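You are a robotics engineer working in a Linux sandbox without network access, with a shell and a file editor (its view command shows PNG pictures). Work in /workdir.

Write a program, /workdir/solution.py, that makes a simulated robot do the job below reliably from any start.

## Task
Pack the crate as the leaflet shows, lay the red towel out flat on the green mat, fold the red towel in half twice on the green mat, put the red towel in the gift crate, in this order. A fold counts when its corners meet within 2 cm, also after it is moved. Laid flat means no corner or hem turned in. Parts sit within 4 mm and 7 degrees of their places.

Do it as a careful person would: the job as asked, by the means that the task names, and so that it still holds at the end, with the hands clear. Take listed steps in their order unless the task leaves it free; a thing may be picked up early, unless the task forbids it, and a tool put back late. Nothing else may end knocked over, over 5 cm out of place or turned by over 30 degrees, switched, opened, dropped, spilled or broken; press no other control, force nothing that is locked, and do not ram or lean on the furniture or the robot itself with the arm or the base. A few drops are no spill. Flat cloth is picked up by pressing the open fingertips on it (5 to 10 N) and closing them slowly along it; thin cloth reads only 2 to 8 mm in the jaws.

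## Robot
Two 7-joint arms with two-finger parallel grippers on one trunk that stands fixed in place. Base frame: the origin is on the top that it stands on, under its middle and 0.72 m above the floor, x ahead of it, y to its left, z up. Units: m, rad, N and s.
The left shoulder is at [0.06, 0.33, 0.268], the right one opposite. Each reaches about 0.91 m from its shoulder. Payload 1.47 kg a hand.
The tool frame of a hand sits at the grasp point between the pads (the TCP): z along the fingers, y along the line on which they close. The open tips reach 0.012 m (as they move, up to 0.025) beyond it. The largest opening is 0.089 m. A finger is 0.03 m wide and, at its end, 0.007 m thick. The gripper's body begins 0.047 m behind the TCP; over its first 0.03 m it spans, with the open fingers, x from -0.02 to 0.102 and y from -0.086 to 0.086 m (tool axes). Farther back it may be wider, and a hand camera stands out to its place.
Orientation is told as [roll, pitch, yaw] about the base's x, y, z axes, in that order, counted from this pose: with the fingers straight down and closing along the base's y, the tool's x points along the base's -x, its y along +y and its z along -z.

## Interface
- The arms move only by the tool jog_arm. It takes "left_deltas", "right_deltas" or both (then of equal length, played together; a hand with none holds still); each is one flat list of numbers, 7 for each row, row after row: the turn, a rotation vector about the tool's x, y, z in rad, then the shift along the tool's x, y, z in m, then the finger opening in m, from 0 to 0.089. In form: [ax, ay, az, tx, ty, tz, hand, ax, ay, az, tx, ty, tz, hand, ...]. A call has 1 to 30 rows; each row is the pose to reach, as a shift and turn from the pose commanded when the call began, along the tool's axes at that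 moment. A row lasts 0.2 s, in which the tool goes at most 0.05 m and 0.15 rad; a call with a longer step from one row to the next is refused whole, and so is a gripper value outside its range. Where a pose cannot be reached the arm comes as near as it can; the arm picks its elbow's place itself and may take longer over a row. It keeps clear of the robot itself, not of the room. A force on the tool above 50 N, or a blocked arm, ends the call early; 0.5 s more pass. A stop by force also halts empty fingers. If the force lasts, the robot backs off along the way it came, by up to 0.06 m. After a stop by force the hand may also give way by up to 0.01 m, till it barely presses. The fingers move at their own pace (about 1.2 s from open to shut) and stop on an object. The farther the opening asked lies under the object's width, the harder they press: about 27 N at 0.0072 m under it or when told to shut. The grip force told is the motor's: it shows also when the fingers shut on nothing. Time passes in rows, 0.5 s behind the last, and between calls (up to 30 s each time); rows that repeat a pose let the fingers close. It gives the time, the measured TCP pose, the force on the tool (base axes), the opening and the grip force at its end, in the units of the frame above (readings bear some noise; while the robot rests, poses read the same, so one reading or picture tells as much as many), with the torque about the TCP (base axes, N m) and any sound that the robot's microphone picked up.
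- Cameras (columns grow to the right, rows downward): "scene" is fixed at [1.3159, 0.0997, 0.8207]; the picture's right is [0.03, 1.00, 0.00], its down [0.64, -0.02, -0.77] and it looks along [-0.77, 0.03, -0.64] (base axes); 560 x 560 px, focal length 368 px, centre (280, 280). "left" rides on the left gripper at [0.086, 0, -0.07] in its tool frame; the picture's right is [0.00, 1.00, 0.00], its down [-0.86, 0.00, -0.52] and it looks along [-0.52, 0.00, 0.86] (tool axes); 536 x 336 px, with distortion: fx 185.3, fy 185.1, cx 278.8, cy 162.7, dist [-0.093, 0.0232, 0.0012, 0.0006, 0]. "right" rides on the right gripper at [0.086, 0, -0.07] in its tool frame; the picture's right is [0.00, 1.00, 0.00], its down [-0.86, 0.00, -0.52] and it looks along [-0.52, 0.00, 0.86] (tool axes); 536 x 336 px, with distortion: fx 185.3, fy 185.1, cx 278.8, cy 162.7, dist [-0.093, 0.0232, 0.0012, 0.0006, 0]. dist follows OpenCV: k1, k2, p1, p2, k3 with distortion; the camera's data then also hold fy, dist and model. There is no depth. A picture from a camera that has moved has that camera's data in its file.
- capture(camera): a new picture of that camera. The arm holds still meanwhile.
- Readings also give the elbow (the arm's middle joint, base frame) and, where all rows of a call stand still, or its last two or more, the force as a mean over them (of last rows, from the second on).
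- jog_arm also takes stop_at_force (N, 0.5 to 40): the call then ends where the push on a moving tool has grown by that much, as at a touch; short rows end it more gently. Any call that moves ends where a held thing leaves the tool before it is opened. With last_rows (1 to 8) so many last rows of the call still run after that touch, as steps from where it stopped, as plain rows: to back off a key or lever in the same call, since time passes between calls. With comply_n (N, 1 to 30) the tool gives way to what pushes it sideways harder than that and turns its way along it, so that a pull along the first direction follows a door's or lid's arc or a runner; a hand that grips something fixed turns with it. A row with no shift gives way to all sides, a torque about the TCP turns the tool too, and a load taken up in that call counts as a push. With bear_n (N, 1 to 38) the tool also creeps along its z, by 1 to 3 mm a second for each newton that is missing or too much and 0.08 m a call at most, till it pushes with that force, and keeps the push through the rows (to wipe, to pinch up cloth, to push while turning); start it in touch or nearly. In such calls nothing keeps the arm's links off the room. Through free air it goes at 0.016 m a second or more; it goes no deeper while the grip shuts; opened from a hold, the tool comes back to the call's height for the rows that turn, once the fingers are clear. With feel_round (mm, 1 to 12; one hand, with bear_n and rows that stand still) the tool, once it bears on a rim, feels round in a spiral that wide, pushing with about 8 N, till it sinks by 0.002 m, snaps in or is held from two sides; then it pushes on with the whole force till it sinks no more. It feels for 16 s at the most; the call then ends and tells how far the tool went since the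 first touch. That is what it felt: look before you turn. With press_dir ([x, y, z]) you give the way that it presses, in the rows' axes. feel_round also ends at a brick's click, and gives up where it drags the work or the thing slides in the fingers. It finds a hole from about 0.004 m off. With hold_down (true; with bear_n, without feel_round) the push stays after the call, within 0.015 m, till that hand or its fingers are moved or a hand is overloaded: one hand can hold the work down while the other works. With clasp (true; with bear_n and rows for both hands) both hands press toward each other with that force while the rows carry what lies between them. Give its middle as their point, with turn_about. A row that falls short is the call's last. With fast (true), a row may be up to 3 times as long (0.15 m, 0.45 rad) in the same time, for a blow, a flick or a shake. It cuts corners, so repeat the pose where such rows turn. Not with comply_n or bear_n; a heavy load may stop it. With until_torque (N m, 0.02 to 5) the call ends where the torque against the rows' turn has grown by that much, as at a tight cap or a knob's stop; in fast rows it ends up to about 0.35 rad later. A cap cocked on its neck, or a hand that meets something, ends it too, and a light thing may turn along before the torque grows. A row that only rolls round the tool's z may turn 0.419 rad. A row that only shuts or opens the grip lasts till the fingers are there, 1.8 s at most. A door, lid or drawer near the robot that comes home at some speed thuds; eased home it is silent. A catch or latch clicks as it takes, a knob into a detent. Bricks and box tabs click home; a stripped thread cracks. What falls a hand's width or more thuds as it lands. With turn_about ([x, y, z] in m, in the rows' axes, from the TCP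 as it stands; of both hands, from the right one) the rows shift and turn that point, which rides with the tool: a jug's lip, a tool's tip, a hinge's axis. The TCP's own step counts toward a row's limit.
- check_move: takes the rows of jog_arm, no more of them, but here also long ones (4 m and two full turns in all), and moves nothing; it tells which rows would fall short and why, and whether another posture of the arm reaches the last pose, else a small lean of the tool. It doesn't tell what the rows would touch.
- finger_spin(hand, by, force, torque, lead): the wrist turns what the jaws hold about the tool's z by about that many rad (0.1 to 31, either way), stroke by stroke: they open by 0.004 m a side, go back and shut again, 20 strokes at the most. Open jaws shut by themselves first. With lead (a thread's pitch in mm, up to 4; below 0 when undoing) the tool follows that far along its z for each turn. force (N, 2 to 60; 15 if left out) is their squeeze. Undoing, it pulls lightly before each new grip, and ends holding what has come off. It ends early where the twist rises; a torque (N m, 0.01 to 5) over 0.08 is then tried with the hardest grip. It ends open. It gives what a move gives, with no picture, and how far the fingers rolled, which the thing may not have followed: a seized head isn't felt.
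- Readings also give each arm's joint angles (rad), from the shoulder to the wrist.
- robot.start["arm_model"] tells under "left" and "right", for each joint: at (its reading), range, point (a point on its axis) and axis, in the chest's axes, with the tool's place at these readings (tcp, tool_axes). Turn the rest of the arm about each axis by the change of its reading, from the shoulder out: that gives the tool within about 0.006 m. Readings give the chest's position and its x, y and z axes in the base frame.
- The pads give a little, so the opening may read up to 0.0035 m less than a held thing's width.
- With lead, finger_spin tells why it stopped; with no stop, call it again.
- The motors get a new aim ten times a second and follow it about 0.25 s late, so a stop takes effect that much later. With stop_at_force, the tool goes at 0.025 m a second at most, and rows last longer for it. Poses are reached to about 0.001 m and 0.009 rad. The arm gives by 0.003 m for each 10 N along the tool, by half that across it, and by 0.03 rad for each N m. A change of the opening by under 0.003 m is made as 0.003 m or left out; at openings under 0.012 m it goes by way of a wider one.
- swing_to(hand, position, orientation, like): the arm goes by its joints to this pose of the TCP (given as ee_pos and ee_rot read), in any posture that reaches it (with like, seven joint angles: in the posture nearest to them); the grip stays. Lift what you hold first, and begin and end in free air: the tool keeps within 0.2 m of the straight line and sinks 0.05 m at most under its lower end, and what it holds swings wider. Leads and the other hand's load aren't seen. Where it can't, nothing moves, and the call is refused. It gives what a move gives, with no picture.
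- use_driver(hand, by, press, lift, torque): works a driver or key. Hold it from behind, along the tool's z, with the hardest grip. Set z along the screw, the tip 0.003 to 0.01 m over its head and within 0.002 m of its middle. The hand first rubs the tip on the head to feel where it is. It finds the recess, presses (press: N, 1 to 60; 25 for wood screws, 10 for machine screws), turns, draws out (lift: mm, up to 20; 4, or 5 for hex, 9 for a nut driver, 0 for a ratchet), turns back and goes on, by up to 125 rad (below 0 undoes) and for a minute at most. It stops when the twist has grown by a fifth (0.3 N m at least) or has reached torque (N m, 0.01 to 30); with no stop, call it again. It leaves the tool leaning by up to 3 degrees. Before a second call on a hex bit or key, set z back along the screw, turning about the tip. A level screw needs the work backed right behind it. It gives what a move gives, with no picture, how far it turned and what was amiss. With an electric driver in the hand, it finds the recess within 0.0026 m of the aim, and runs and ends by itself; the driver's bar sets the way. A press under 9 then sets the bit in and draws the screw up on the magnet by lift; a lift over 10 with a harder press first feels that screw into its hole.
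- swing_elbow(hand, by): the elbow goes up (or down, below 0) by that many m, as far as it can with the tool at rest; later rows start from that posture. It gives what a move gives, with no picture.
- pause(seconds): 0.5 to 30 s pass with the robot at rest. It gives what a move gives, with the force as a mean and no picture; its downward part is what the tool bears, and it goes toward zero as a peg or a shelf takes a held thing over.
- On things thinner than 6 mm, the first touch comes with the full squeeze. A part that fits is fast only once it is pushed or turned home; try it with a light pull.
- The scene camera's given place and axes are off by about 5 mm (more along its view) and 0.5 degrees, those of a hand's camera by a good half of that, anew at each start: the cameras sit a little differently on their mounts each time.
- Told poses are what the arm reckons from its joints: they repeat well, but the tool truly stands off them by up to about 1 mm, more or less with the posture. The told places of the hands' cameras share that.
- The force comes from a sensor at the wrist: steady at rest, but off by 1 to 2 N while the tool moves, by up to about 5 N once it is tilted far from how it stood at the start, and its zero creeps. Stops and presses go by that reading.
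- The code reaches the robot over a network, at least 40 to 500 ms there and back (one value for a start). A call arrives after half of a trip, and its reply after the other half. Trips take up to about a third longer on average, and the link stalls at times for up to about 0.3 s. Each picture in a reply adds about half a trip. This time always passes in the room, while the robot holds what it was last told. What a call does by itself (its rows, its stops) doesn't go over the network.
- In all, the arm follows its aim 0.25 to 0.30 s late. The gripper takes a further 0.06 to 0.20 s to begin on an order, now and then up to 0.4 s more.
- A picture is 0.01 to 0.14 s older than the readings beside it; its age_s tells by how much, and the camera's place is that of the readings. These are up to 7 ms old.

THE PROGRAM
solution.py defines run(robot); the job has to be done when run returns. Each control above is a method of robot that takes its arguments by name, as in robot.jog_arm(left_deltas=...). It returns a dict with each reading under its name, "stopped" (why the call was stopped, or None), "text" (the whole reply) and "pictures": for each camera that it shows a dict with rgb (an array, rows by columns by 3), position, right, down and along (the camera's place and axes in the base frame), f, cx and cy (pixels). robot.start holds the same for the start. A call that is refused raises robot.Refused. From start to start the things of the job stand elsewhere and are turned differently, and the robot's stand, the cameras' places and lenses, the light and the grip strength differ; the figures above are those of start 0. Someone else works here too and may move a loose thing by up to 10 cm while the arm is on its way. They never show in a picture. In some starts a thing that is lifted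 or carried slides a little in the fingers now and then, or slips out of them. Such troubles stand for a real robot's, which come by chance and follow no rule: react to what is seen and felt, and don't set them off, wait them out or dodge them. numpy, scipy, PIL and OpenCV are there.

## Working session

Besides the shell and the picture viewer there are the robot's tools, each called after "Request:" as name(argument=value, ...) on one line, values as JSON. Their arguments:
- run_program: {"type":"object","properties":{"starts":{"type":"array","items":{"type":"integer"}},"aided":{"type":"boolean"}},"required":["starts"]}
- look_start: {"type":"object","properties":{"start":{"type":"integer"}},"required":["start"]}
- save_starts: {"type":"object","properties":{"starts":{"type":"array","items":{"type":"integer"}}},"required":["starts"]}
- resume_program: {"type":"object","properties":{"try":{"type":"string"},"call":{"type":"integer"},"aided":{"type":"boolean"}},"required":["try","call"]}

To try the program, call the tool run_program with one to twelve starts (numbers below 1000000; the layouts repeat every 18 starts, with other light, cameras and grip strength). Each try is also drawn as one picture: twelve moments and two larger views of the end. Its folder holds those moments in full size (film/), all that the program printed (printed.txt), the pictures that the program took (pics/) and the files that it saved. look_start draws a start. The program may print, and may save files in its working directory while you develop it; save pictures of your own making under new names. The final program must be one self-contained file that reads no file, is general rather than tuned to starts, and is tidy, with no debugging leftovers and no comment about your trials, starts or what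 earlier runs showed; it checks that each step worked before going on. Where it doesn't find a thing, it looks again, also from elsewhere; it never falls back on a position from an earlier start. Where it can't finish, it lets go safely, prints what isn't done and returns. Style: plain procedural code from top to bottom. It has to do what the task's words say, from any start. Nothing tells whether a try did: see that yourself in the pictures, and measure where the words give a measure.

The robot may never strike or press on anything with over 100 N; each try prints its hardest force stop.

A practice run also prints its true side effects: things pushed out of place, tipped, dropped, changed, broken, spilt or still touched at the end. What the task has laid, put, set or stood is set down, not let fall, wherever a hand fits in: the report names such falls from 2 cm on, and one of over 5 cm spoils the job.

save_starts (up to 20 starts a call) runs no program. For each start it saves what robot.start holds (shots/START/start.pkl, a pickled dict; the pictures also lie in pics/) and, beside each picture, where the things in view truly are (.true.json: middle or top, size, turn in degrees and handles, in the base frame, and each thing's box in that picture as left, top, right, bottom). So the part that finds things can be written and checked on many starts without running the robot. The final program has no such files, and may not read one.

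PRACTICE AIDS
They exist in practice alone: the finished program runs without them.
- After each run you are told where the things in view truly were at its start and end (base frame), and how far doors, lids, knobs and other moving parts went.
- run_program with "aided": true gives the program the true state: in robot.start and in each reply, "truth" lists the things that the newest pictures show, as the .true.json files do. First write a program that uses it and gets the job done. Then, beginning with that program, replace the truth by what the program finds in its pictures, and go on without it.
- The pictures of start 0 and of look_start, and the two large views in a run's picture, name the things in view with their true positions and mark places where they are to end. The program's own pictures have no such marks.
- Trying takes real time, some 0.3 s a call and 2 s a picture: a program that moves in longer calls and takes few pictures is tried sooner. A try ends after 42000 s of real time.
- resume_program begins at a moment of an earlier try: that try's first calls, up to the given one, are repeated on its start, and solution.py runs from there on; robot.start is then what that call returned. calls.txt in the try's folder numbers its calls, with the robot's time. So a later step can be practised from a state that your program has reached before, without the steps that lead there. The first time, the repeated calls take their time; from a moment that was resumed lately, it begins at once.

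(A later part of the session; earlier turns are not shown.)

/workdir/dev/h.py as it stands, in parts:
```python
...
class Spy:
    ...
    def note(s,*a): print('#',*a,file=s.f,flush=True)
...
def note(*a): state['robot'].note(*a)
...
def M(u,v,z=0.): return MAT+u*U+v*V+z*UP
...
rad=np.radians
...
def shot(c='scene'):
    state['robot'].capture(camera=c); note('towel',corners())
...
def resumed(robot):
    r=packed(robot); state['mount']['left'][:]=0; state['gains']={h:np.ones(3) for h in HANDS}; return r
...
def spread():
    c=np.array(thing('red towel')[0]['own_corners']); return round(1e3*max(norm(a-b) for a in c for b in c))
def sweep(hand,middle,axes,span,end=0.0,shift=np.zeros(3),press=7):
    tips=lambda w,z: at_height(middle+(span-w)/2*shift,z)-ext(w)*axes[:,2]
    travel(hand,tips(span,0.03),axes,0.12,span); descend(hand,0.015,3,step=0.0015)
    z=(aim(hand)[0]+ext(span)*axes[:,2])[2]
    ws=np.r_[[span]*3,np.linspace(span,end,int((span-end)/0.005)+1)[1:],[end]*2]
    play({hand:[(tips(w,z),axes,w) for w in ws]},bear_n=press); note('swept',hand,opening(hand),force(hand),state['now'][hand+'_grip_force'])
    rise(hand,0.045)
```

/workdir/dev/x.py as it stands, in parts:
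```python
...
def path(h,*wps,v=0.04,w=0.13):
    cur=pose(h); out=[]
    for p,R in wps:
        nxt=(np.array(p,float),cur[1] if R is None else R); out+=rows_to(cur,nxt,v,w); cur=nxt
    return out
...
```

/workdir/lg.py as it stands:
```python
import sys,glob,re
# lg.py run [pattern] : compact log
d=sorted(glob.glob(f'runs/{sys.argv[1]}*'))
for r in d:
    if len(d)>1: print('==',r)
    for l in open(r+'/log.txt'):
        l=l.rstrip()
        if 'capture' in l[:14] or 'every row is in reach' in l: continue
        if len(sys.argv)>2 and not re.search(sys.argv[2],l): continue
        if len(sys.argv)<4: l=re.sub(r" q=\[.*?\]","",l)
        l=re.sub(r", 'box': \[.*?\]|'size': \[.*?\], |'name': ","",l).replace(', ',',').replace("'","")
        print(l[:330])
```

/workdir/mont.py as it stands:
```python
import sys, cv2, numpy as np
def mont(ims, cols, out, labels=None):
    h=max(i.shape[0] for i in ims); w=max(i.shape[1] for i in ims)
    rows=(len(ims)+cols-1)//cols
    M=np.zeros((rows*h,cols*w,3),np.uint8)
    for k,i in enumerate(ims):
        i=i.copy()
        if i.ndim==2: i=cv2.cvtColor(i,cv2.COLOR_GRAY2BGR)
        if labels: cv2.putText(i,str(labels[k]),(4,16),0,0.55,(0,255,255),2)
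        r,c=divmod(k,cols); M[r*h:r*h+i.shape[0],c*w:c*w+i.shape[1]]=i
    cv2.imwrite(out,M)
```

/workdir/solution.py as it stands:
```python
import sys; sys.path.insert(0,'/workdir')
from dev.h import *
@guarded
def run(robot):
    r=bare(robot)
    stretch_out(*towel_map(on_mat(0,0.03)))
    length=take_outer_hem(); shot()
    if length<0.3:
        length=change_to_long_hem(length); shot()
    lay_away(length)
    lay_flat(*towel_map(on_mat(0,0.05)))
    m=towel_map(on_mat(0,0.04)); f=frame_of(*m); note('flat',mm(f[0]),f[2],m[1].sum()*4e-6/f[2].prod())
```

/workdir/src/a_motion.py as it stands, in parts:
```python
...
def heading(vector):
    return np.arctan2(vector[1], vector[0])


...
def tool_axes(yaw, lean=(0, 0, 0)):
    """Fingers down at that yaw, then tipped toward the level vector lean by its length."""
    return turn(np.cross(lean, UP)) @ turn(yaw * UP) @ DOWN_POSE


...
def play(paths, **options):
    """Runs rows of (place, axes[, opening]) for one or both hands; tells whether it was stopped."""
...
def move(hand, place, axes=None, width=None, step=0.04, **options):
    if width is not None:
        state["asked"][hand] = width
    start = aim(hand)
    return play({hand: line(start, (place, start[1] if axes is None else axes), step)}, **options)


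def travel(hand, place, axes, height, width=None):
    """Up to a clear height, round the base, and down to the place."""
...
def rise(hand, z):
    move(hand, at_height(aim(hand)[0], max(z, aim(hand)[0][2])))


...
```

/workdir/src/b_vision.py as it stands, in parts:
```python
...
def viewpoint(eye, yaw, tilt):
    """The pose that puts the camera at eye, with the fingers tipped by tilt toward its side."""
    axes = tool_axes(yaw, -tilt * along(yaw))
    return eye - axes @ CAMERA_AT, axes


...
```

```bash
cd /workdir && cat src/b_vision.py src/c_things.py
```

```text
# ---------------------------------------------------------------- pictures

# Each colour: its range of hue in degrees, its least saturation, and weights on red, green and
# blue that make it stand out from the table.
COLOURS = {
    "wood": ((24, 44), 0.36, (1.0, 0.0, 0.0)),
    "green": ((105, 175), 0.12, (-1.0, 1.0, 0.0)),
    "blue": ((190, 240), 0.1, (-1.0, 0.0, 1.0)),
    "yellow": ((38, 62), 0.48, (0.0, 1.0, -1.2)),
    "pink": ((325, 360), 0.11, (1.0, -1.0, 0.0)),
    "purple": ((255, 310), 0.1, (0.0, -1.0, 1.0)),
    "white": ((0, 360), 0.0, (0.0, 0.0, 0.7)),
    "red": ((342, 376), 0.45, (1.0, -1.0, 0.0)),
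}


def prepared(picture, hand):
    rgb = (np.asarray(picture["rgb"]) * state["gains"][hand]).astype(np.float32)
    hsv = cv2.cvtColor(cv2.GaussianBlur(rgb, (0, 0), 0.7) / 255, cv2.COLOR_RGB2HSV)
    fingers = (hsv[..., 2] < 0.27) & (hsv[..., 1] * hsv[..., 2] < 0.075)
    fingers[:172] = False
    fingers[274:] = True
    fingers = cv2.morphologyEx(fingers.astype(np.uint8), cv2.MORPH_OPEN, np.ones((3, 3)))
    return {"hand": hand, "raw": picture, "rgb": rgb, "hsv": hsv,
            "free": cv2.dilate(fingers, np.ones((7, 7))) == 0,
            "told": (np.array(picture["position"]),
                     np.array([picture["right"], picture["down"], picture["along"]]).T),
            "focal": np.array([picture["f"], picture.get("fy", picture["f"])]),
            "centre": np.array([picture["cx"], picture["cy"]]), "dist": np.array(picture["dist"])}


def look(hand):
    return prepared(state["robot"].capture(camera=hand)["pictures"][hand], hand)


def viewpoint(eye, yaw, tilt):
    """The pose that puts the camera at eye, with the fingers tipped by tilt toward its side."""
    axes = tool_axes(yaw, -tilt * along(yaw))
    return eye - axes @ CAMERA_AT, axes


def camera(picture):
    """The camera's place and axes, corrected for how it really sits on its mount."""
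    (place, axes), mount = picture["told"], state["mount"][picture["hand"]]
    return place + axes @ mount[:3], axes @ turn(mount[3:])


def project(picture, points):
    place, axes = camera(picture)
    seen = (points - place) @ axes
    x, y = (seen[..., k] / np.maximum(seen[..., 2], 1e-3) for k in (0, 1))
    k1, k2, p1, p2, k3 = picture["dist"]
    r2 = x * x + y * y
    gain = 1 + r2 * (k1 + r2 * (k2 + r2 * k3))
    bent = np.stack([x * gain + 2 * p1 * x * y + p2 * (r2 + 2 * x * x),
                     y * gain + 2 * p2 * x * y + p1 * (r2 + 2 * y * y)], -1)
    return np.clip(picture["centre"] + picture["focal"] * bent, -5000, 5000)


def sample(image, pixels, border=cv2.BORDER_CONSTANT):
    flat = pixels.reshape(len(pixels), -1, 2).astype(np.float32)
    values = cv2.remap(image.astype(np.float32), flat, None, cv2.INTER_LINEAR, borderMode=border)
    return values.reshape(pixels.shape[:-1] + image.shape[2:])


def coloured(picture, colour):
    (low, high), least, _ = COLOURS[colour]
    hue, saturation, value = np.moveaxis(picture["hsv"], -1, 0)
    return ((hue - low) % 360 < high - low) & (saturation > least) & (value > 0.18)


def contrast(picture, colour):
    return picture["rgb"] @ np.array(COLOURS[colour][2], np.float32)


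# ---------------------------------------------------------------- a rough search from above

CELL = 0.005


def grid(centre, reach, cell=CELL):
    steps = np.arange(-reach, reach + cell / 2, cell)
    return np.stack([*np.meshgrid(centre[0] + steps, centre[1] + steps, indexing="ij"),
                     np.zeros((len(steps), len(steps)))], -1)


def votes(pictures, colour, heights, cells, ignore=None):
    """For each cell, the share of the views that show the colour at these heights above it."""
    hits, views = 0.0, 0.0
    for picture in pictures:
        free = picture["free"] & ~ignore(picture) if ignore else picture["free"]
        layers = np.dstack([coloured(picture, colour) & free, free])
        for z in heights:
            seen = sample(layers, project(picture, cells + z * UP))
            hits, views = hits + seen[..., 0], views + seen[..., 1]
    return hits / np.maximum(views, 1.3 * len(heights))


def search(layer, cells, size, yaws, count=1, margin=0.006):
    """The best (score, [x, y, yaw]) of a rectangle, or of a disc, that is full inside and empty around."""
    offsets = grid((0, 0), norm(size) / 2 + 0.035)
    scores = []
    for yaw in yaws:
        local = offsets @ turn(yaw * UP)
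        beyond = (np.max(np.abs(local[..., :2]) - np.array(size) / 2, -1) if len(size) == 2
                  else np.linalg.norm(local, axis=-1) - size[0] / 2)
        inside, around = beyond < 0.002, (beyond > margin) & (beyond < margin + 0.014)
        kernels = [inside / inside.sum() - side / side.sum()
                   for side in (around & (local[..., 1] > 0), around & (local[..., 1] < 0))]
        scores.append(np.min([cv2.filter2D(layer.astype(float), -1, kernel) for kernel in kernels], 0))
    best, which = np.max(scores, 0), np.argmax(scores, 0)
    found = []
    for _ in range(count):
        index = np.unravel_index(np.argmax(best), best.shape)
        found.append((best[index], np.r_[cells[index][:2], yaws[which[index]]]))
        best[np.linalg.norm(cells - cells[index], axis=-1) < 0.045] = -1
    return found


# ---------------------------------------------------------------- fitting outlines to pictures

def edge(start, end, face, other, spacing, least=1):
    """Samples (point, half length, face normal, face normal) of the edge between two faces."""
    start, end = np.array(start, float), np.array(end, float)
    count = max(least, round(norm(end - start) / spacing))
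    step = (end - start) / count
    return [(start + (k + 0.5) * step, 0.35 * step, face, other) for k in range(count)]


def prism(corners, low, high, spacing):
    """The edges of an upright convex solid; its corners go round counter-clockwise."""
    corners = [at_height(corner, 0) for corner in corners]
    edges, least = [], 4 if len(corners) == 4 else 1
    for before, a, b in zip(corners[-1:] + corners, corners, corners[1:] + corners):
        side, last_side = unit(np.cross(b - a, UP)), unit(np.cross(a - before, UP))
        edges += edge(a + high * UP, b + high * UP, UP, side, spacing, least)
        edges += edge(a + low * UP, b + low * UP, -UP, side, spacing, least)
        edges += edge(a + low * UP, a + high * UP, side, last_side, spacing)
    return np.array(edges)


def rectangle(length, width):
    return [np.array([x * length, y * width]) / 2 for x, y in ((1, 1), (-1, 1), (-1, -1), (1, -1))]


def level_frame(place):
    return at_height(place, 0), turn(place[2] * UP)


def find_edges(picture, outline, frame, colour, reach):
    """Which samples of the outline are in view and found, and where and across what they lie."""
    origin, axes = frame
    points, half, face, other = (outline[:, k] @ axes.T for k in range(4))
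    points = points + origin
    sight = camera(picture)[0] - points
    on_outline = (((sight * face).sum(1) > 0) != ((sight * other).sum(1) > 0)) | (face == other).all(1)
    pixels = project(picture, points)
    tangent = project(picture, points + half) - pixels
    normal = tangent[:, ::-1] * [-1, 1] / (np.linalg.norm(tangent, axis=1, keepdims=True) + 1e-9)
    outward = project(picture, points + 1e-4 * (face + other)) - pixels
    normal *= np.sign((normal * outward).sum(1, keepdims=True))
    across = np.arange(-reach - 1.5, reach + 1.6, 0.25)
    patch = (pixels[:, None, None] + across[:, None, None] * normal[:, None, None]
             + np.linspace(-1, 1, 5)[:, None] * tangent[:, None, None])
    profile = sample(contrast(picture, colour), patch, cv2.BORDER_REPLICATE).mean(2)
    fall = -4 * ndimage.gaussian_filter1d(profile, 2.5, axis=1, order=1)
    peak = np.argmax(fall[:, 6:-6], 1) + 6
    a, b, c = (fall[np.arange(len(peak)), peak + k] for k in (-1, 0, 1))
    offset = across[peak] + 0.125 * np.clip((a - c) / np.minimum(a - 2 * b + c, -1e-6), -2, 2)
    in_view = on_outline & (sample(picture["free"], pixels[:, None] + [[-3, -3], [3, 3]]).min(1) > 0.9)
    found = in_view & (b >= np.maximum(a, c)) & (b > 3.5)
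    return in_view, found, pixels + offset[:, None] * normal, normal, np.minimum(b / 14, 1)


def fit(pictures, outline, colour, guess, reaches=(4, 2.5, 1.5), frame=level_frame, calibrate=False):
    """Moves a guess till the outline lies on the pictures' edges; also gives the share that does.

    With calibrate, the seat of the camera on its mount is found along with it.
    """
    hand, count = pictures[0]["hand"], len(guess)
    values = np.r_[guess, state["mount"][hand] if calibrate else []]
    stiffness = np.r_[[150.0, 150.0, 15.0][:count], [100.0] * 3, [60.0] * 3][:len(values)]

    def misses(trial, edges, expected=None):
        if calibrate:
            state["mount"][hand] = trial[count:].copy()
        origin, axes = frame(trial[:count])
        gaps = [((project(picture, origin + outline[found, 0] @ axes.T) - pixels[found])
                 * normal[found]).sum(1) * (1 if expected is None else weight[found])
                for picture, (_, found, pixels, normal, weight) in zip(pictures, edges)]
        return np.concatenate(gaps if expected is None else gaps + [(trial - expected) * stiffness])

    for reach in reaches:
        edges = [find_edges(picture, outline, frame(values[:count]), colour, reach)
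                 for picture in pictures]
        expected = np.r_[values[:count], np.zeros(6)][:len(values)]
        values = least_squares(misses, values, args=(edges, expected), loss="soft_l1",
                               f_scale=0.15 * reach, x_scale=1e-3, max_nfev=12).x
        gaps = misses(values, edges)
    in_view = sum(seen[0].sum() for seen in edges)
    return values[:count], (np.abs(gaps) < 0.6 * reaches[-1]).sum() / max(in_view, 8)


def best_fit(pictures, outline, colour, guesses, reaches=(4, 2.5, 1.5)):
    return max((fit(pictures, outline, colour, guess, reaches) for guess in guesses),
               key=lambda result: result[1])
# ---------------------------------------------------------------- the things of the job

# The crate in its own frame: x across it, y from the back with the pocket to the front.
RIM, FLOOR, WALL = 0.0415, 0.005, 0.0056
HALF_WIDTH, HALF_DEPTH = 0.1178, 0.1347
GROOVE, RIB = 0.0054, 0.0058
SIDE_GROOVES_Y, BACK_GROOVES_X = -0.0559, 0.039
POCKET_HALF_WIDTH, POCKET_Y = 0.0288, -0.1431

MAT_SIZE, MAT_TOP, MAT_GREEN = (0.456, 0.346), 0.003, np.array([0.68, 1.0, 0.79])
RACK_TOP, BOARD_THICKNESS, TIN_WIDTH = 0.006, 0.004, 0.053

# Boards: colour, length and height. Tins: colour and height.
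BOARDS = {"long divider": ("blue", 0.234, 0.05), "first short divider": ("yellow", 0.088, 0.05),
          "second short divider": ("yellow", 0.088, 0.05), "greeting board": ("white", 0.056, 0.085)}
DIVIDERS = list(BOARDS)[:3]
TINS = {"tea tin": ("green", 0.070), "candle tin": ("pink", 0.062), "cocoa tin": ("purple", 0.066)}

# Where the leaflet puts them: x, y and yaw in the crate's frame. A short divider's notch is ahead.
CELLS_X, CELLS_Y = 0.0794, -0.0963
PLACES = {"long divider": (0.0, SIDE_GROOVES_Y, 0.0),
          "first short divider": (-BACK_GROOVES_X, -0.0899, np.pi / 2),
          "second short divider": (BACK_GROOVES_X, -0.0899, np.pi / 2),
          "tea tin": (CELLS_X, CELLS_Y, 0.0), "candle tin": (0.0, CELLS_Y, 0.0),
          "cocoa tin": (-CELLS_X, CELLS_Y, 0.0), "greeting board": (0.0, POCKET_Y, 0.0)}


def crate_outline():
    """The edges of the light top of the crate's walls, ribs and pocket."""
    edges = []

    def add(start, end, outward, spacing=0.018):
        outward = at_height(outward, 0)
        edges.extend(edge(at_height(start, RIM), at_height(end, RIM), outward, outward, spacing))

    x, y, groove_y = HALF_WIDTH, HALF_DEPTH, SIDE_GROOVES_Y
    for side in (-1, 1):
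        add((side * x, 0.005 - y), (side * x, groove_y - 0.012), (-side, 0))
        add((side * x, groove_y + 0.012), (side * x, y - 0.005), (-side, 0))
        add((side * (x + WALL), -y), (side * (x + WALL), y), (side, 0))
        add((side * (x - 0.005), -y), (side * (BACK_GROOVES_X + 0.012), -y), (0, 1))
        add((side * x, -y - WALL), (side * (POCKET_HALF_WIDTH + 0.008), -y - WALL), (0, -1))
        add((side * POCKET_HALF_WIDTH, -y - WALL), (side * POCKET_HALF_WIDTH, -y - 2 * WALL), (-side, 0))
        add((-POCKET_HALF_WIDTH, POCKET_Y + side * WALL / 2), (POCKET_HALF_WIDTH, POCKET_Y + side * WALL / 2),
            (0, -side), 0.01)
        for rib in (-1, 1):
            for off, facing in ((rib * GROOVE / 2, -rib), (rib * (GROOVE / 2 + RIB), rib)):
                add((side * x, groove_y + off), (side * (x - RIB), groove_y + off), (0, facing))
                add((side * BACK_GROOVES_X + off, -y), (side * BACK_GROOVES_X + off, RIB - y), (facing, 0))
    add((0.012 - BACK_GROOVES_X, -y), (BACK_GROOVES_X - 0.012, -y), (0, 1))
    add((0.005 - x, y), (x - 0.005, y), (0, -1))
    add((-x, y + WALL), (x, y + WALL), (0, 1))
    return np.array(edges)


def board_outline(name, foot):
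    _, length, height = BOARDS[name]
    return prism(rectangle(length, BOARD_THICKNESS), foot, foot + height, 0.008)


def tin_outline(name, foot):
    corners = [TIN_WIDTH / 2 * along(angle) for angle in np.radians(np.arange(0, 360, 10))]
    return prism(corners, foot, foot + TINS[name][1], 0.012)


def mat_outline():
    return prism(rectangle(*MAT_SIZE), 0.0, MAT_TOP, 0.02)


def shifted(place, x, y, yaw=0.0):
    """A place (x, y, yaw) that is given in the frame of another."""
    return np.r_[(at_height(place, 0) + turn(place[2] * UP) @ [x, y, 0])[:2], place[2] + yaw]


def mat_pixels(picture):
    corners = [at_height(shifted(state["mat"], *corner), MAT_TOP) for corner in rectangle(*MAT_SIZE)]
    rim = [a + share * (b - a) for a, b in zip(corners, corners[1:] + corners) for share in np.arange(0, 1, 0.05)]
    mask = np.zeros(picture["free"].shape, np.uint8)
    cv2.fillPoly(mask, [project(picture, np.array(rim)).astype(np.int32)], 1)
    return cv2.dilate(mask, np.ones((7, 7))) > 0


# ---------------------------------------------------------------- finding them

WORK_AREA = ((0.35, 0.05), 0.85)
HALF_TURN = np.radians(np.arange(0, 180, 3))


def spot_mat(pictures):
    cells = grid(*WORK_AREA)
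    layer = votes(pictures, "green", [MAT_TOP], cells) + votes(pictures, "red", [MAT_TOP], cells)
    score, guess = search(layer, cells, MAT_SIZE, HALF_TURN)[0]
    return fit(pictures, mat_outline(), "green", guess, (6, 4, 3))[0] if score > 0.5 else None


def balance_colours(pictures):
    """Takes each camera's colour cast out of its pictures, with the mat's green as the measure."""
    for hand in HANDS:
        greens = [picture["rgb"][mat_pixels(picture) & coloured(picture, "green")]
                  for picture in pictures if picture["hand"] == hand]
        if sum(map(len, greens)) > 2000:
            green = np.median(np.concatenate(greens), 0)
            state["gains"][hand] = state["gains"][hand] * MAT_GREEN * green[1] / green
    return [prepared(picture["raw"], picture["hand"]) for picture in pictures]


def spot_crate(pictures, area=WORK_AREA):
    cells = grid(*area)
    size = (2 * (HALF_WIDTH + WALL), 2 * (HALF_DEPTH + WALL))
    score, guess = search(votes(pictures, "wood", [RIM], cells), cells, size, HALF_TURN)[0]
    state["score"] = score
    return guess if score > 0.3 else None


def spot_tin(pictures, name, area=WORK_AREA):
    colour, height = TINS[name]
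    cells = grid(*area)
    layer = votes(pictures, colour, [height], cells, mat_pixels if colour == "green" else None)
    score, guess = search(layer, cells, (TIN_WIDTH,), [0.0])[0]
    state["score"] = score
    return guess if score > 0.35 else None


def spot_boards(pictures, name, area=WORK_AREA, yaws=HALF_TURN, count=1):
    colour, length, height = BOARDS[name]
    cells = grid(*area)
    layer = votes(pictures, colour, RACK_TOP + height * np.array([0.4, 0.6, 0.8]), cells)
    found = search(layer, cells, (length, 0.01), yaws, count, margin=0.01)
    state["score"] = [f[0] for f in found]
    return [guess for score, guess in found if score > 0.2]
```

```bash
cd /workdir && cat src/d_pack.py; cat tl.sh; cat runs/049_start4/solution.py; cat runs/042_start4/solution.py
```

```text
# ---------------------------------------------------------------- looking round

LOOK_HEIGHT, CARRY_HEIGHT = 0.34, 0.19


def look_round(bearings):
    pictures = []
    for hand, angles in bearings.items():
        for bearing in np.radians(angles):
            place = at_height(shoulder(hand) + 0.4 * along(bearing), LOOK_HEIGHT)
            travel(hand, place, tool_axes(bearing + np.pi, 0.6 * along(bearing)), LOOK_HEIGHT, OPEN)
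            pictures.append(look(hand))
    return pictures


def park(hand):
    bearing = np.radians(15 if hand == "left" else -15)
    travel(hand, at_height(shoulder(hand) + 0.33 * along(bearing), SAFE_HEIGHT),
           tool_axes(bearing + np.pi), SAFE_HEIGHT)


def stand_by(hand):
    """Waits beside the mat, past the leaflet, from where the hand can go down on a straight way."""
    bearing = heading(at_height(state["mat"], 0) - shoulder(hand)) + (0.4 if hand == "left" else -0.4)
    place = at_height(shoulder(hand) + 0.5 * along(bearing), SAFE_HEIGHT)
    travel(hand, place, tool_axes(bearing + np.pi), min(aim(hand)[0][2] + 0.1, SAFE_HEIGHT))


def views_round(hand, place, z, height):
    """Pictures of a place from its four sides, as far as the arm reaches them."""
    yaws = sorted(place[2] + np.pi / 2 * np.arange(4),
                  key=lambda yaw: (yaw - heading(at_height(place, 0) - shoulder(hand))) % (2 * np.pi))
    pictures = []
    for yaw, eye_z in zip(yaws, z + np.array([0.0, 0.03, -0.02, 0.01])):
        view = viewpoint(at_height(place, eye_z), yaw, 0.35)
        if wrist_turn(hand, view[0], yaw) < 2.7 and can_reach(hand, *view):
            travel(hand, *view, height, OPEN)
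            pictures.append(look(hand))
    return pictures


def measure_crate(hand, guess):
    """Finds which way round the crate stands and, on its edges, how the hand's camera sits."""
    pictures = views_round(hand, guess, 0.25, 0.15)
    outline = crate_outline()
    guesses = [shifted(guess, 0, y, yaw) for yaw in (0, np.pi) for y in (-0.012, 0, 0.012)]
    place = best_fit(pictures[:1], outline, "wood", guesses, (9, 5, 3, 2))[0]
    place = fit(pictures, outline, "wood", place, (8, 6, 4), calibrate=True)[0]
    place = best_fit(pictures, outline, "wood", [place, shifted(place, 0, 0, np.pi)], (2, 1.5))[0]
    place, share = fit(pictures, outline, "wood", place, (3, 2, 1.5), calibrate=True)
    note("crate", place, share, state["mount"][hand] * 1e3, len(pictures))
    if share < 0.6:
        raise Trouble("the crate was not found")
    state["crate"] = place


# ---------------------------------------------------------------- boards

GRIP_DEPTH = 0.002      # of the grasp point under a board's top edge
PLAY = 0.00075          # of a board in its slot, to each side


def grip_offset(name):
    """How far from a board's middle it is taken, so that its near end stays in the camera's view."""
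    return max(0.0, BOARDS[name][1] / 2 - 0.092)


def refine_board(pictures, name, guess):
    guesses = [shifted(guess, x, 0) for x in (0, -0.01, 0.01)]
    place, share = best_fit(pictures, board_outline(name, RACK_TOP), BOARDS[name][0], guesses, (7, 4, 2.5, 1.5))
    note(name, place, share)
    return place


def measure_boards(hand, guess):
    """Looks at the rack from close by. Each place's yaw points to the short dividers' notches."""
    pictures = views_round(hand, guess, 0.26, CARRY_HEIGHT)
    area = (guess, 0.25)
    long = refine_board(pictures, "long divider", spot_boards(pictures, "long divider", area)[0])
    shorts = [refine_board(pictures, "first short divider", place)
              for place in spot_boards(pictures, "first short divider", area, [long[2]], 2)]
    for place in shorts:
        notch = [np.array([[at_height(shifted(place, x, 0), z) for z in (0.012, 0.018, 0.024)]])
                 for x in (0.034, -0.034)]
        ahead, behind = (sum(sample(contrast(picture, "yellow"), project(picture, points)).sum()
                             for picture in pictures) for points in notch)
        note("notch", ahead, behind)
        place[2] += np.pi * (ahead > behind)
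    middle = np.r_[np.mean(shorts, 0)[:2], shorts[0][2]]
    greeting = refine_board(pictures, "greeting board", shifted(middle, 0.11, 0, np.pi / 2))
    state["places"].update(zip(BOARDS, (long, *shorts, greeting)))


def place_in_crate(name):
    return shifted(state["crate"], *PLACES[name])


def follow_crate(hand):
    """Measures the crate from where the hand is; if it has been moved, finds it again from above."""
    picture = look(hand)
    place, share = fit([picture], crate_outline(), "wood", state["crate"], (7, 5, 3, 2, 1.5))
    note("crate", place * 1e3, round(share, 2))
    if share > 0.5:
        state["crate"] = place
        return picture
    raise Trouble("the crate was lost")


def board_yaws(hand, name):
    """The yaws for taking a board and for putting it in that turn the wrist least."""
    source, goal = state["places"][name], place_in_crate(name)
    pairs = [(source[2] + a, goal[2] + b) for a in (0, np.pi) for b in (0, np.pi) if a == b or "short" not in name]
    return min(pairs, key=lambda pair: max(wrist_turn(hand, at_height(place, 0), yaw)
                                           for place, yaw in zip((source, goal), pair)))


def take_board(hand, name, yaw):
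    colour, _, height = BOARDS[name]
    top, place = RACK_TOP + height, state["places"][name]
    travel(hand, at_height(place, top + 0.045) - grip_offset(name) * along(yaw), tool_axes(yaw),
           CARRY_HEIGHT, 0.025)
    place, share = fit([look(hand)], board_outline(name, RACK_TOP), colour, place, (4, 2.5, 1.5))
    note(name, place, share)
    yaw += wrap(place[2] - yaw, np.pi)
    move(hand, at_height(place, top + 0.03) - grip_offset(name) * along(yaw), tool_axes(yaw))
    if descend(hand, top - GRIP_DEPTH, 4.0):
        raise Trouble(f"the fingers met something at the {name}")
    set_fingers(hand, 0.0)


def held_frame(picture):
    """The frame of a held board's top, from the place of its middle along the tool's x."""
    axes = picture["told"][1] @ CAMERA_AXES.T
    place = picture["told"][0] - axes @ CAMERA_AT

    def frame(hold):
        return place + axes @ [hold[0], 0, -GRIP_DEPTH], axes @ DOWN_POSE
    return frame


def grip_pose(place, hold, z):
    """The hand's pose that brings the middle of a held board over a place (x, y, yaw)."""
    return at_height(place, z) + hold * along(place[2]), tool_axes(place[2])


def entering(gaps, softness):
    """The chance of each end to enter its slot, for a board that is off by (along, across, skew)."""
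    ends = np.array([-1, 1])
    lengthwise, across = gaps[..., :1] * ends, np.abs(gaps[..., 1:2] + gaps[..., 2:] * ends)
    return expit((PLAY - lengthwise) / softness) * expit((PLAY - across) / softness)


def slide_in(hand, name, place, hold):
    """Lowers a held board to the crate's floor. Each end that catches tells where its slot is not."""
    _, length, height = BOARDS[name]
    foot = height - GRIP_DEPTH
    slots = state["chance"].normal(size=(500, 3)) * [0.0007, 0.0007, 0.0004 if name in DIVIDERS else 0.0001]
    suits, belief = entering(slots[:, None] - slots, 0.0003).prod(-1), np.ones(len(slots))
    z = aim(hand)[0][2] - 0.006
    for _ in range(25):
        x, y, skew = slots[np.argmax(suits @ belief)]
        play({hand: [(at_height(aim(hand)[0], z + 0.003), aim(hand)[1]),
                     grip_pose(shifted(place, x, y, 2 * skew / length), hold, z + 0.003)]})
        unloaded = wrench(hand)
        descend(hand, FLOOR + foot - 0.004, 1.8, step=0.0015)
        tcp, axes = pose(hand)
        z = tcp[2]
        off = (tcp + axes @ [hold, 0, foot] - at_height(place, 0)) @ turn(place[2] * UP)
        off[2] = wrap(yaw_and_lean(axes)[0] - place[2]) * length / 2
        if z - foot < FLOOR + 0.012:
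            note("IN", name, round(z - foot, 4), off * 1e3)
            return True
        move(hand, aim(hand)[0] - 0.002 * UP, step=0.001)
        push, torque = (wrench(hand) - unloaded) @ axes
        if push[2] < -1.0:
            contact = hold - (foot * push[0] - torque[1]) / push[2]
            caught = contact * np.array([-1, 1]) > -0.27 * length
            belief *= (1 - 0.95 * caught * entering(off - slots, 0.00015)).prod(-1)
            note("foot", round(z - foot, 4), off * 1e3, round(push[2], 1), round(contact, 3))
    return False


def put_board(hand, name, yaw):
    colour, _, height = BOARDS[name]
    hold, z = -grip_offset(name), FLOOR + 0.05 + 0.012 + height - GRIP_DEPTH

    def goal():
        place = place_in_crate(name)
        return np.r_[place[:2], yaw + wrap(place[2] - yaw, np.pi)]

    travel(hand, *grip_pose(goal(), hold, z), CARRY_HEIGHT)
    picture = follow_crate(hand)
    (seen,), share = fit([picture], board_outline(name, -height), colour, [hold], (6, 3, 1.5), held_frame(picture))
    note("hold", round(seen * 1e3, 2), round(share, 2), [(t["centre"], t["tilt"], t["foot_top_z"]) for t in thing(name.replace("first ", "").replace("second ", ""))], pose(hand)[0])
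    hold = seen if name in DIVIDERS else hold
    if not slide_in(hand, name, goal(), hold):
        raise Trouble(f"the {name} did not go in")
    set_fingers(hand, 0.012)
    rise(hand, z)


# ---------------------------------------------------------------- tins

TIN_GRIP_DEPTH = 0.004


def leaning(yaw, lean):
    """Fingers down, tipped toward the camera's side, so that the hand's body stays high."""
    return tool_axes(yaw, -lean * along(yaw))


def tin_grip(hand, name):
    """A yaw and lean that reach a tin and keep the open fingers off its neighbours."""
    place = at_height(state["places"][name], TINS[name][1] - TIN_GRIP_DEPTH)
    others = [at_height(other, place[2]) for key, other in state["places"].items() if key != name]
    out = place - shoulder(hand)

    def cost(grip):
        tips = [place + side * 0.05 * along(grip[0] + np.pi / 2) for side in (-1, 1)]
        room = min([0.075] + [norm(tip - other) for tip in tips for other in others])
        return grip[1] + 0.1 * wrist_turn(hand, place, grip[0]) - 40 * room

    grips = [(heading(out) + np.pi + aside, lean) for aside in np.radians(np.arange(-90, 91, 15))
             for lean in (0.0, 0.2, 0.4, 0.6) if norm(out[:2]) < 0.7 + 0.27 * lean * np.cos(aside)]
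    for yaw, lean in sorted(grips, key=cost)[:12]:
        if can_reach(hand, place, leaning(yaw, lean)):
            return yaw, lean
    raise Trouble(f"the {name} is out of reach")


def take_tin(hand, name):
    colour, height = TINS[name]
    yaw, lean = tin_grip(hand, name)
    axes, place = leaning(yaw, lean), state["places"][name]
    travel(hand, at_height(place, height) - 0.07 * axes[:, 2], axes, CARRY_HEIGHT, OPEN)
    picture = look(hand)
    place, share = fit([picture], tin_outline(name, 0.0), colour, place[:2], (14, 8, 4, 2), round_frame)
    note(name, place, share, yaw, lean, thing(name))
    grip = at_height(place, height - TIN_GRIP_DEPTH)
    move(hand, grip - 0.04 * axes[:, 2], width=0.075)
    if move(hand, grip, step=0.005, stop_at_force=4.0):
        raise Trouble(f"the fingers met something at the {name}")
    set_fingers(hand, TIN_WIDTH - 0.008)
    del state["places"][name]
    return lean


def round_frame(place):
    return at_height(place, 0), np.eye(3)


def put_tin(hand, name, lean):
    colour, height = TINS[name]
    seated = FLOOR + height - TIN_GRIP_DEPTH
    goal = at_height(place_in_crate(name), seated)
    yaws = sorted(state["crate"][2] + np.pi / 2 * np.arange(4), key=lambda yaw: wrist_turn(hand, goal, yaw))
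    yaw = next(yaw for yaw in yaws if can_reach(hand, goal, leaning(yaw, lean)))
    axes = leaning(yaw, lean)
    travel(hand, goal + 0.07 * UP, axes, CARRY_HEIGHT)
    picture = follow_crate(hand)
    tcp = held_frame(picture)(np.zeros(3))[0]
    place, share = fit([picture], tin_outline(name, tcp[2] - GRIP_DEPTH + TIN_GRIP_DEPTH - height), colour, tcp[:2], (6, 3, 2), round_frame)
    note(name, "held", (place - tcp[:2]) * 1e3, share, yaw, thing(name))
    goal = at_height(place_in_crate(name), seated)
    move(hand, goal + 0.06 * UP)
    descend(hand, seated - 0.004, 3.0, step=0.003)
    set_fingers(hand, TIN_WIDTH + 0.006)
    rise(hand, seated + 0.06)
#!/bin/bash
# notes and alarms only
python lg.py $1 '^#|short by|leant|left the|slip|\[the|stopped' | sed -E 's/ r=\[[^]]*\]//; s/ T=\[[^]]*\]//; s/; the commanded pose.*//; s/approached as far as the arm can//' | cut -c1-${2:-200}
import sys; sys.path.insert(0,'/workdir')
from dev.h import *
def ext(w): return np.interp(w,[0.015,0.03,0.045,0.06,0.075,0.089],[0.025,0.0247,0.0235,0.0212,0.0172,0.0121])
def sweep(hand,middle,axes,span,end=0.0,shift=np.zeros(3),press=7):
    tips=lambda w,z: at_height(middle+(span-w)/2*shift,z)-ext(w)*axes[:,2]
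    travel(hand,tips(span,0.022),axes,0.12,span); descend(hand,0.015,3,step=0.0015)
    z=(aim(hand)[0]+ext(span)*axes[:,2])[2]
    ws=np.r_[[span]*3,np.linspace(span,end,int((span-end)/0.005)+1)[1:],[end]*2]
    play({hand:[(tips(w,z),axes,w) for w in ws]},bear_n=press); note('swept',hand,opening(hand),force(hand),state['now'][hand+'_grip_force'])
    rise(hand,0.045)
@guarded
def run(robot):
    r=resumed(robot)
    v=0.027
    sweep('left',M(-0.022-0.044,v),tool_axes(rad(-135)),0.06,0.02,-U)
    sweep('left',M(-0.022-0.026,v),tool_axes(rad(-45),-0.25*U),0.05); shot('left')
    sweep('right',M(-0.211,v),tool_axes(rad(135)),0.05); shot()
    (pr,ar),(pl,al)=aim('right'),aim('left')
    def go(v,z,lean,step=0.03):
        carry({'right':(M(toM(pr)[0],v,z),tilt(ar,lean)),'left':(M(toM(pl)[0],v,z),tilt(al,lean))},step)
    go(v,0.12,0*V); go(-0.07,0.19,0*V); r.pause(seconds=1.5); shot(); shot('left')
    go(-0.08,0.16,0*V); go(-0.04,0.115,0.1*V,0.015); shot()
    go(0.06,0.04,0.3*V,0.02); shot('left')
    play({h:[(*aim(h),0.03)] for h in HANDS}); carry({h:(aim(h)[0]+0.08*UP,aim(h)[1]) for h in HANDS}); stand_by('right')
    cells,cloth=towel_map('left',M(-0.1,0.0)); note('fold',corners())
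    travel('left',*viewpoint(M(-0.1,0.02,0.2),rad(-45),0.35),0.12,OPEN); shot('left')
import sys; sys.path.insert(0,'/workdir')
from dev.h import *
@guarded
def run(robot):
    r=resumed(robot)
    pinch('left',M(-0.01,0.128),U,V,0.042); pinch('right',M(-0.01,-0.096),U,V,0.042); shot()
    (pr,ar),(pl,al)=aim('right'),aim('left')
    def go(u,z,lr,ll,step=0.03):
        carry({'right':(M(u,toM(pr)[1],z),tilt(ar,lr)),'left':(M(u,toM(pl)[1],z),tilt(al,ll))},step)
    go(-0.01,0.24,0.6*U,0*U); r.pause(seconds=1.5); shot(); shot('left')
    go(0.02,0.22,0.6*U,0*U); go(-0.03,0.17,0.4*U,0*U,0.015); shot()
    go(-0.19,0.04,-0.3*U,-0.3*U,0.02); shot('left')
    play({h:[(*aim(h),0.025)] for h in HANDS}); carry({h:(aim(h)[0]+0.08*UP,aim(h)[1]) for h in HANDS}); stand_by('right')
    cells,cloth=towel_map('left',M(-0.1,0.02)); note('fold',corners())
```

View /workdir/start0/pics/000_scene.png

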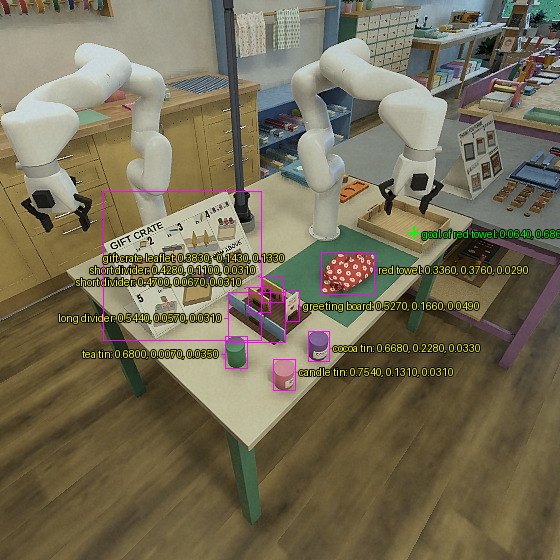

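```bash
cd /workdir && cat runs/050_start4/solution.py; ./tl.sh 050_start4 | tail -20; ls runs/050_start4 runs/050_start4/pics; cat runs/055_start4/log.txt | grep -n 'bear_n' | cut -c1-330
```

```text
import sys; sys.path.insert(0,'/workdir')
from dev.h import *
@guarded
def run(robot):
    r=resumed(robot); h='left'
    cells,cloth=towel_map(h,M(-0.1,0.0)); P=np.array([toM(p) for p in cells[cloth]]); lo,hi=np.percentile(P,1,0),np.percentile(P,99,0); note(lo,hi,corners())
    u=(lo[0]+hi[0])/2; e=np.percentile(P[abs(P[:,0]-u)<0.02,1],99)
    ax=tool_axes(rad(135),-0.08*V)
    sweep(h,M(u,e-0.016),ax,0.05,0.0,-V); shot(h)
    move(h,M(u,0.02,0.2),step=0.02); r.pause(seconds=1); shot(); shot(h); note(spread())
    travel(h,M(0.385,0.0,0.21),ax,0.21); r.pause(seconds=1); shot()
    move(h,M(0.385,0.0,0.15),step=0.015); shot()
    move(h,M(0.385,0.115,0.036),step=0.012); shot()
    play({h:[(*aim(h),0.03)]}); rise(h,0.15); shot(h); note(spread())
    cells,cloth=towel_map(h,M(0.385,0.06))
# [-0.2131 -0.0495  0.002 ] [-0.0166  0.0919  0.002 ] ((-26,-28,1) (-20,-44,1) (-18,-47,2) (-30,-44,16),0.25,0.036)
4 jog_a t=405.7 (14) l n=26 p=[0.4274,0.3421,0.0279] F=[0.8,0.5,1.2] w=0.0502 g=0.3 {stop_at_force: 3} ["stopped in row 19 (left hand): the force on the tool changed by as much as was asked
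# swept left 0.0069 [3.7 4.  9. ] 21.2
# towel ((-26,-28,1) (-21,-48,1) (-21,-52,2) (-30,-45,16),0.23,0.045)
# towel ((-31,23,64) (-38,13,44) (-44,7,41) (-43,-21,64),0.12,0.199)
# towel ((-31,23,64) (-38,13,44) (-43,6,41) (-42,-21,64),0.12,0.199)
# 45
# towel ((469,5,78) (462,-5,57) (456,-12,55) (456,-40,78),0.12,0.212)
# towel ((469,8,18) (462,-3,3) (457,-11,3) (459,-36,18),0.11,0.152)
# towel ((484,45,5) (463,-1,3) (458,-8,3) (451,1,19),0.22,0.049)
# towel ((482,45,5) (461,0,3) (456,-8,3) (449,2,20),0.24,0.043)
# 59
runs/050_start4:
calls.txt
film
film.png
log.txt
pics
printed.txt
solution.py

runs/050_start4/pics:
225_left.json
225_left.png
227_left.json
227_left.png
233_left.json
233_left.png
236_scene.json
236_scene.png
237_left.json
237_left.png
241_scene.json
241_scene.png
243_scene.json
243_scene.png
245_scene.json
245_scene.png
248_left.json
248_left.png
251_left.json
251_left.png
14:13 jog_a t=37.7 (51) l n=15 p=[0.4482, 0.2757, 0.0308] r=[-0.002, 0.003, -2.07] F=[-2.8, 2.4, 7.8] T=[0.11, 0.07, 0.01] w=0.004 g=7.1 q=[-0.16, 0.15, 0.29, 2.54, -0.11, 0.46, 1.29] {'bear_n': 7.0} 
60:50 jog_a t=119.4 (51) l n=15 p=[0.3723, 0.3616, 0.0287] r=[-0.003, 0.004, 2.501] F=[0.1, 0.7, 6.8] T=[0.09, 0.03, 0.0] w=0.0017 g=8.4 q=[0.1, -0.06, -0.21, 2.81, -0.03, 0.38, -0.72] {'bear_n': 7.0} 
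```

```bash
cd /workdir && cat >> dev/h.py <<'EOF'
def variant():
    "pops the next line of dev/queue.txt"
    L=open('/workdir/dev/queue.txt').read().split('\n'); open('/workdir/dev/queue.txt','w').write('\n'.join(L[1:])); note('variant',L[0]); return L[0]
EOF
cat > solution.py <<'EOF'
import sys; sys.path.insert(0,'/workdir')
from dev.h import *
@guarded
def run(robot):
    r=resumed(robot); h='left'; k=variant()
    lo=np.array([-0.2131,-0.0495]); hi=np.array([-0.0166,0.0919]); mid=(lo+hi)/2
    shift=np.array([0.385,0.065])-mid
    if k=='A': e,inw,L=np.array([lo[0],mid[1]]),np.array([1,0.]),0.198
    if k=='E': e,inw,L=np.array([hi[0],mid[1]-0.02]),np.array([-1,0.]),0.198
    if k=='D': e,inw,L=np.array([mid[0]+0.03,lo[1]]),np.array([0,1.]),0.14
    W=inw[0]*U+inw[1]*V
    cam=np.cross(W,UP); cam=cam*np.sign(cam@(V-0.5*U)) if k!='D' else -U
    ax=tool_axes(heading(-cam),0.08*W)
    sweep(h,M(*e)+0.016*W,ax,0.05,0.0,W); shot(h)
    move(h,M(*e,L+0.06)+0.5*L*W,step=0.02); r.pause(seconds=1); shot(); note(spread())
    far=M(*(e+shift))+(L-0.03)*W
    travel(h,far+(L+0.07)*UP,ax,L+0.07); r.pause(seconds=1); shot()
    move(h,far+(L+0.012)*UP,step=0.015); shot()
    move(h,M(*(e+shift),0.036)+0.03*W,step=0.012); shot()
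    play({h:[(*aim(h),0.03)]}); rise(h,0.15); note(spread())
    travel('left',*viewpoint(M(0.385,0.06,0.22),rad(-135),0.35),0.12,OPEN); shot('left')
EOF
printf 'A\nE\nD\n' > dev/queue.txt
```

```text
(no output)
```

Request:
resume_program(try="049_start4", call=178, aided=true)

```text
start 4: the program ran to its end; ended at 437 s after 21 calls; force stops 0; side effects: none; picture: runs/056_start4/film.png
truly, at the start (base frame, m): long divider middle [0.544, 0.056, 0.031], turned -135.0 degrees; short divider middle [0.47, 0.067, 0.031], turned -135.0 degrees; short divider middle [0.428, 0.11, 0.031], turned -135.0 degrees; greeting board middle [0.527, 0.166, 0.049], turned 135.0 degrees; tea tin middle [0.633, 0.214, 0.035], turned 68.0 degrees; candle tin middle [0.66, 0.045, 0.031], turned -8.0 degrees; cocoa tin middle [0.594, 0.297, 0.033], turned 142.0 degrees; red towel middle [0.341, 0.31, 0.024], its own corners [[0.371, 0.285, 0.006], [0.25, 0.334, 0.004], [0.396, 0.256, 0.041], [0.481, 0.24, 0.004]], 23% lying open; green mat top [0.29, 0.368, 0.003], turned 135.0 degrees; gift crate top [0.064, 0.686, 0.005], turned 135.0 degrees; gift crate leaflet middle [0.378, -0.112, 0.133], turned 135.0 degrees
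truly, at the end (base frame, m): long divider middle [0.544, 0.056, 0.031], turned -135.0 degrees; short divider middle [0.47, 0.067, 0.031], turned -135.0 degrees; short divider middle [0.428, 0.11, 0.031], turned -135.0 degrees; greeting board middle [0.527, 0.166, 0.049], turned 135.0 degrees; tea tin middle [0.633, 0.214, 0.035], turned 68.0 degrees; candle tin middle [0.66, 0.045, 0.031], turned -8.0 degrees; cocoa tin middle [0.594, 0.297, 0.033], turned 142.0 degrees; red towel middle [0.082, 0.668, 0.014], its own corners [[-0.005, 0.719, 0.006], [-0.026, 0.7, 0.006], [-0.035, 0.681, 0.006], [-0.024, 0.691, 0.026]], 25% lying open; green mat top [0.29, 0.368, 0.003], turned 135.0 degrees; gift crate top [0.064, 0.686, 0.005], turned 135.0 degrees; gift crate middle [0.032, 0.654, 0.021], turned 135.0 degrees; gift crate leaflet middle [0.378, -0.112, 0.133], turned 135.0 degrees; square stamp middle [-0.29, 0.375, 0.016], turned -33.0 degrees; oblong stamp middle [-0.346, 0.431, 0.016], turned 25.0 degrees
```

Request:
resume_program(try="049_start4", call=178, aided=true)

```text
start 4: the program ran to its end; ended at 433 s after 21 calls; force stops 0; side effects: none; picture: runs/057_start4/film.png
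truly, at the start (base frame, m): long divider middle [0.544, 0.056, 0.031], turned -135.0 degrees; short divider middle [0.47, 0.067, 0.031], turned -135.0 degrees; short divider middle [0.428, 0.11, 0.031], turned -135.0 degrees; greeting board middle [0.527, 0.166, 0.049], turned 135.0 degrees; tea tin middle [0.633, 0.214, 0.035], turned 68.0 degrees; candle tin middle [0.66, 0.045, 0.031], turned -8.0 degrees; cocoa tin middle [0.594, 0.297, 0.033], turned 142.0 degrees; red towel middle [0.341, 0.31, 0.024], its own corners [[0.371, 0.285, 0.006], [0.25, 0.334, 0.004], [0.396, 0.256, 0.041], [0.481, 0.24, 0.004]], 23% lying open; green mat top [0.29, 0.368, 0.003], turned 135.0 degrees; gift crate top [0.064, 0.686, 0.005], turned 135.0 degrees; gift crate leaflet middle [0.378, -0.112, 0.133], turned 135.0 degrees
truly, at the end (base frame, m): long divider middle [0.544, 0.056, 0.031], turned -135.0 degrees; short divider middle [0.47, 0.067, 0.031], turned -135.0 degrees; short divider middle [0.428, 0.11, 0.031], turned -135.0 degrees; greeting board middle [0.527, 0.166, 0.049], turned 135.0 degrees; tea tin middle [0.633, 0.214, 0.035], turned 68.0 degrees; candle tin middle [0.66, 0.045, 0.031], turned -8.0 degrees; cocoa tin middle [0.594, 0.297, 0.033], turned 142.0 degrees; red towel middle [0.067, 0.671, 0.021], its own corners [[0.149, 0.733, 0.006], [0.006, 0.688, 0.006], [-0.047, 0.716, 0.011], [-0.042, 0.711, 0.027]], 27% lying open; green mat top [0.29, 0.368, 0.003], turned 135.0 degrees; gift crate top [0.064, 0.686, 0.005], turned 135.0 degrees; gift crate middle [0.032, 0.654, 0.021], turned 135.0 degrees; gift crate leaflet middle [0.378, -0.112, 0.133], turned 135.0 degrees; square stamp middle [-0.29, 0.375, 0.016], turned -33.0 degrees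; oblong stamp middle [-0.346, 0.431, 0.016], turned 25.0 degrees
```

```bash
cd /workdir && ./tl.sh 056_start4 | grep -v 'force on the tool ch'; ./tl.sh 057_start4 | grep -v 'force on the tool ch'; cat crop.py; python crop.py 056_start4 3
```

```text
# variant A
# swept left 0.004 [ 4.6 -2.3  7.3] 10.6
# towel ((-26,-28,1) (-18,-45,1) (-16,-47,2) (-28,-44,17),0.22,0.049)
# towel ((-110,-5,49) (-120,-32,53) (-101,-54,70) (-80,-43,87),0.07,0.264)
# 62
# towel ((458,41,63) (448,13,68) (467,-10,85) (488,1,102),0.07,0.278)
# towel ((458,40,4) (449,12,9) (467,-11,26) (489,1,43),0.07,0.219)
# towel ((457,40,3) (458,11,3) (451,-8,3) (451,6,23),0.21,0.057)
# 48
# towel ((457,40,3) (458,11,3) (451,-8,3) (450,6,23),0.25,0.041)
# variant E
# swept left 0.0036 [-0.1  3.   5.7] 27.3
# towel ((-26,-28,2) (-58,-33,12) (-40,-35,26) (-57,-36,51),0.24,0.054)
# towel ((-33,55,86) (-91,24,196) (-99,-35,243) (-110,-37,266),0.13,0.269)
# 217
# towel ((393,86,93) (339,67,203) (330,8,252) (320,6,275),0.13,0.278)
# towel ((377,104,30) (337,69,147) (330,9,196) (320,7,219),0.13,0.222)
# towel ((356,159,3) (429,26,3) (468,10,23) (452,8,47),0.25,0.057)
# 197
# towel ((358,158,3) (427,25,3) (484,8,8) (477,8,24),0.27,0.057)
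# crop.py run cols [first last]: hand pictures whole, scene pictures cropped to the mat
import sys,glob,cv2,os
if os.path.exists("viz/a.png"): os.remove("viz/a.png")
from mont import mont
d=glob.glob(f'runs/{sys.argv[1]}*')[0]
f=sorted(glob.glob(d+'/pics/*.png'))
if len(sys.argv)>3: f=f[int(sys.argv[3]):(int(sys.argv[4]) if len(sys.argv)>4 else None)]
def get(x):
    a=cv2.imread(x)
    return cv2.resize(a[90:360,160:430],(300,300),interpolation=cv2.INTER_CUBIC) if 'scene' in x else cv2.resize(a[:280,46:490],(400,252),interpolation=cv2.INTER_AREA)
mont([get(x) for x in f],int(sys.argv[2]),'viz/a.png',[os.path.basename(x)[:-4] for x in f]); print(len(f))
7
```

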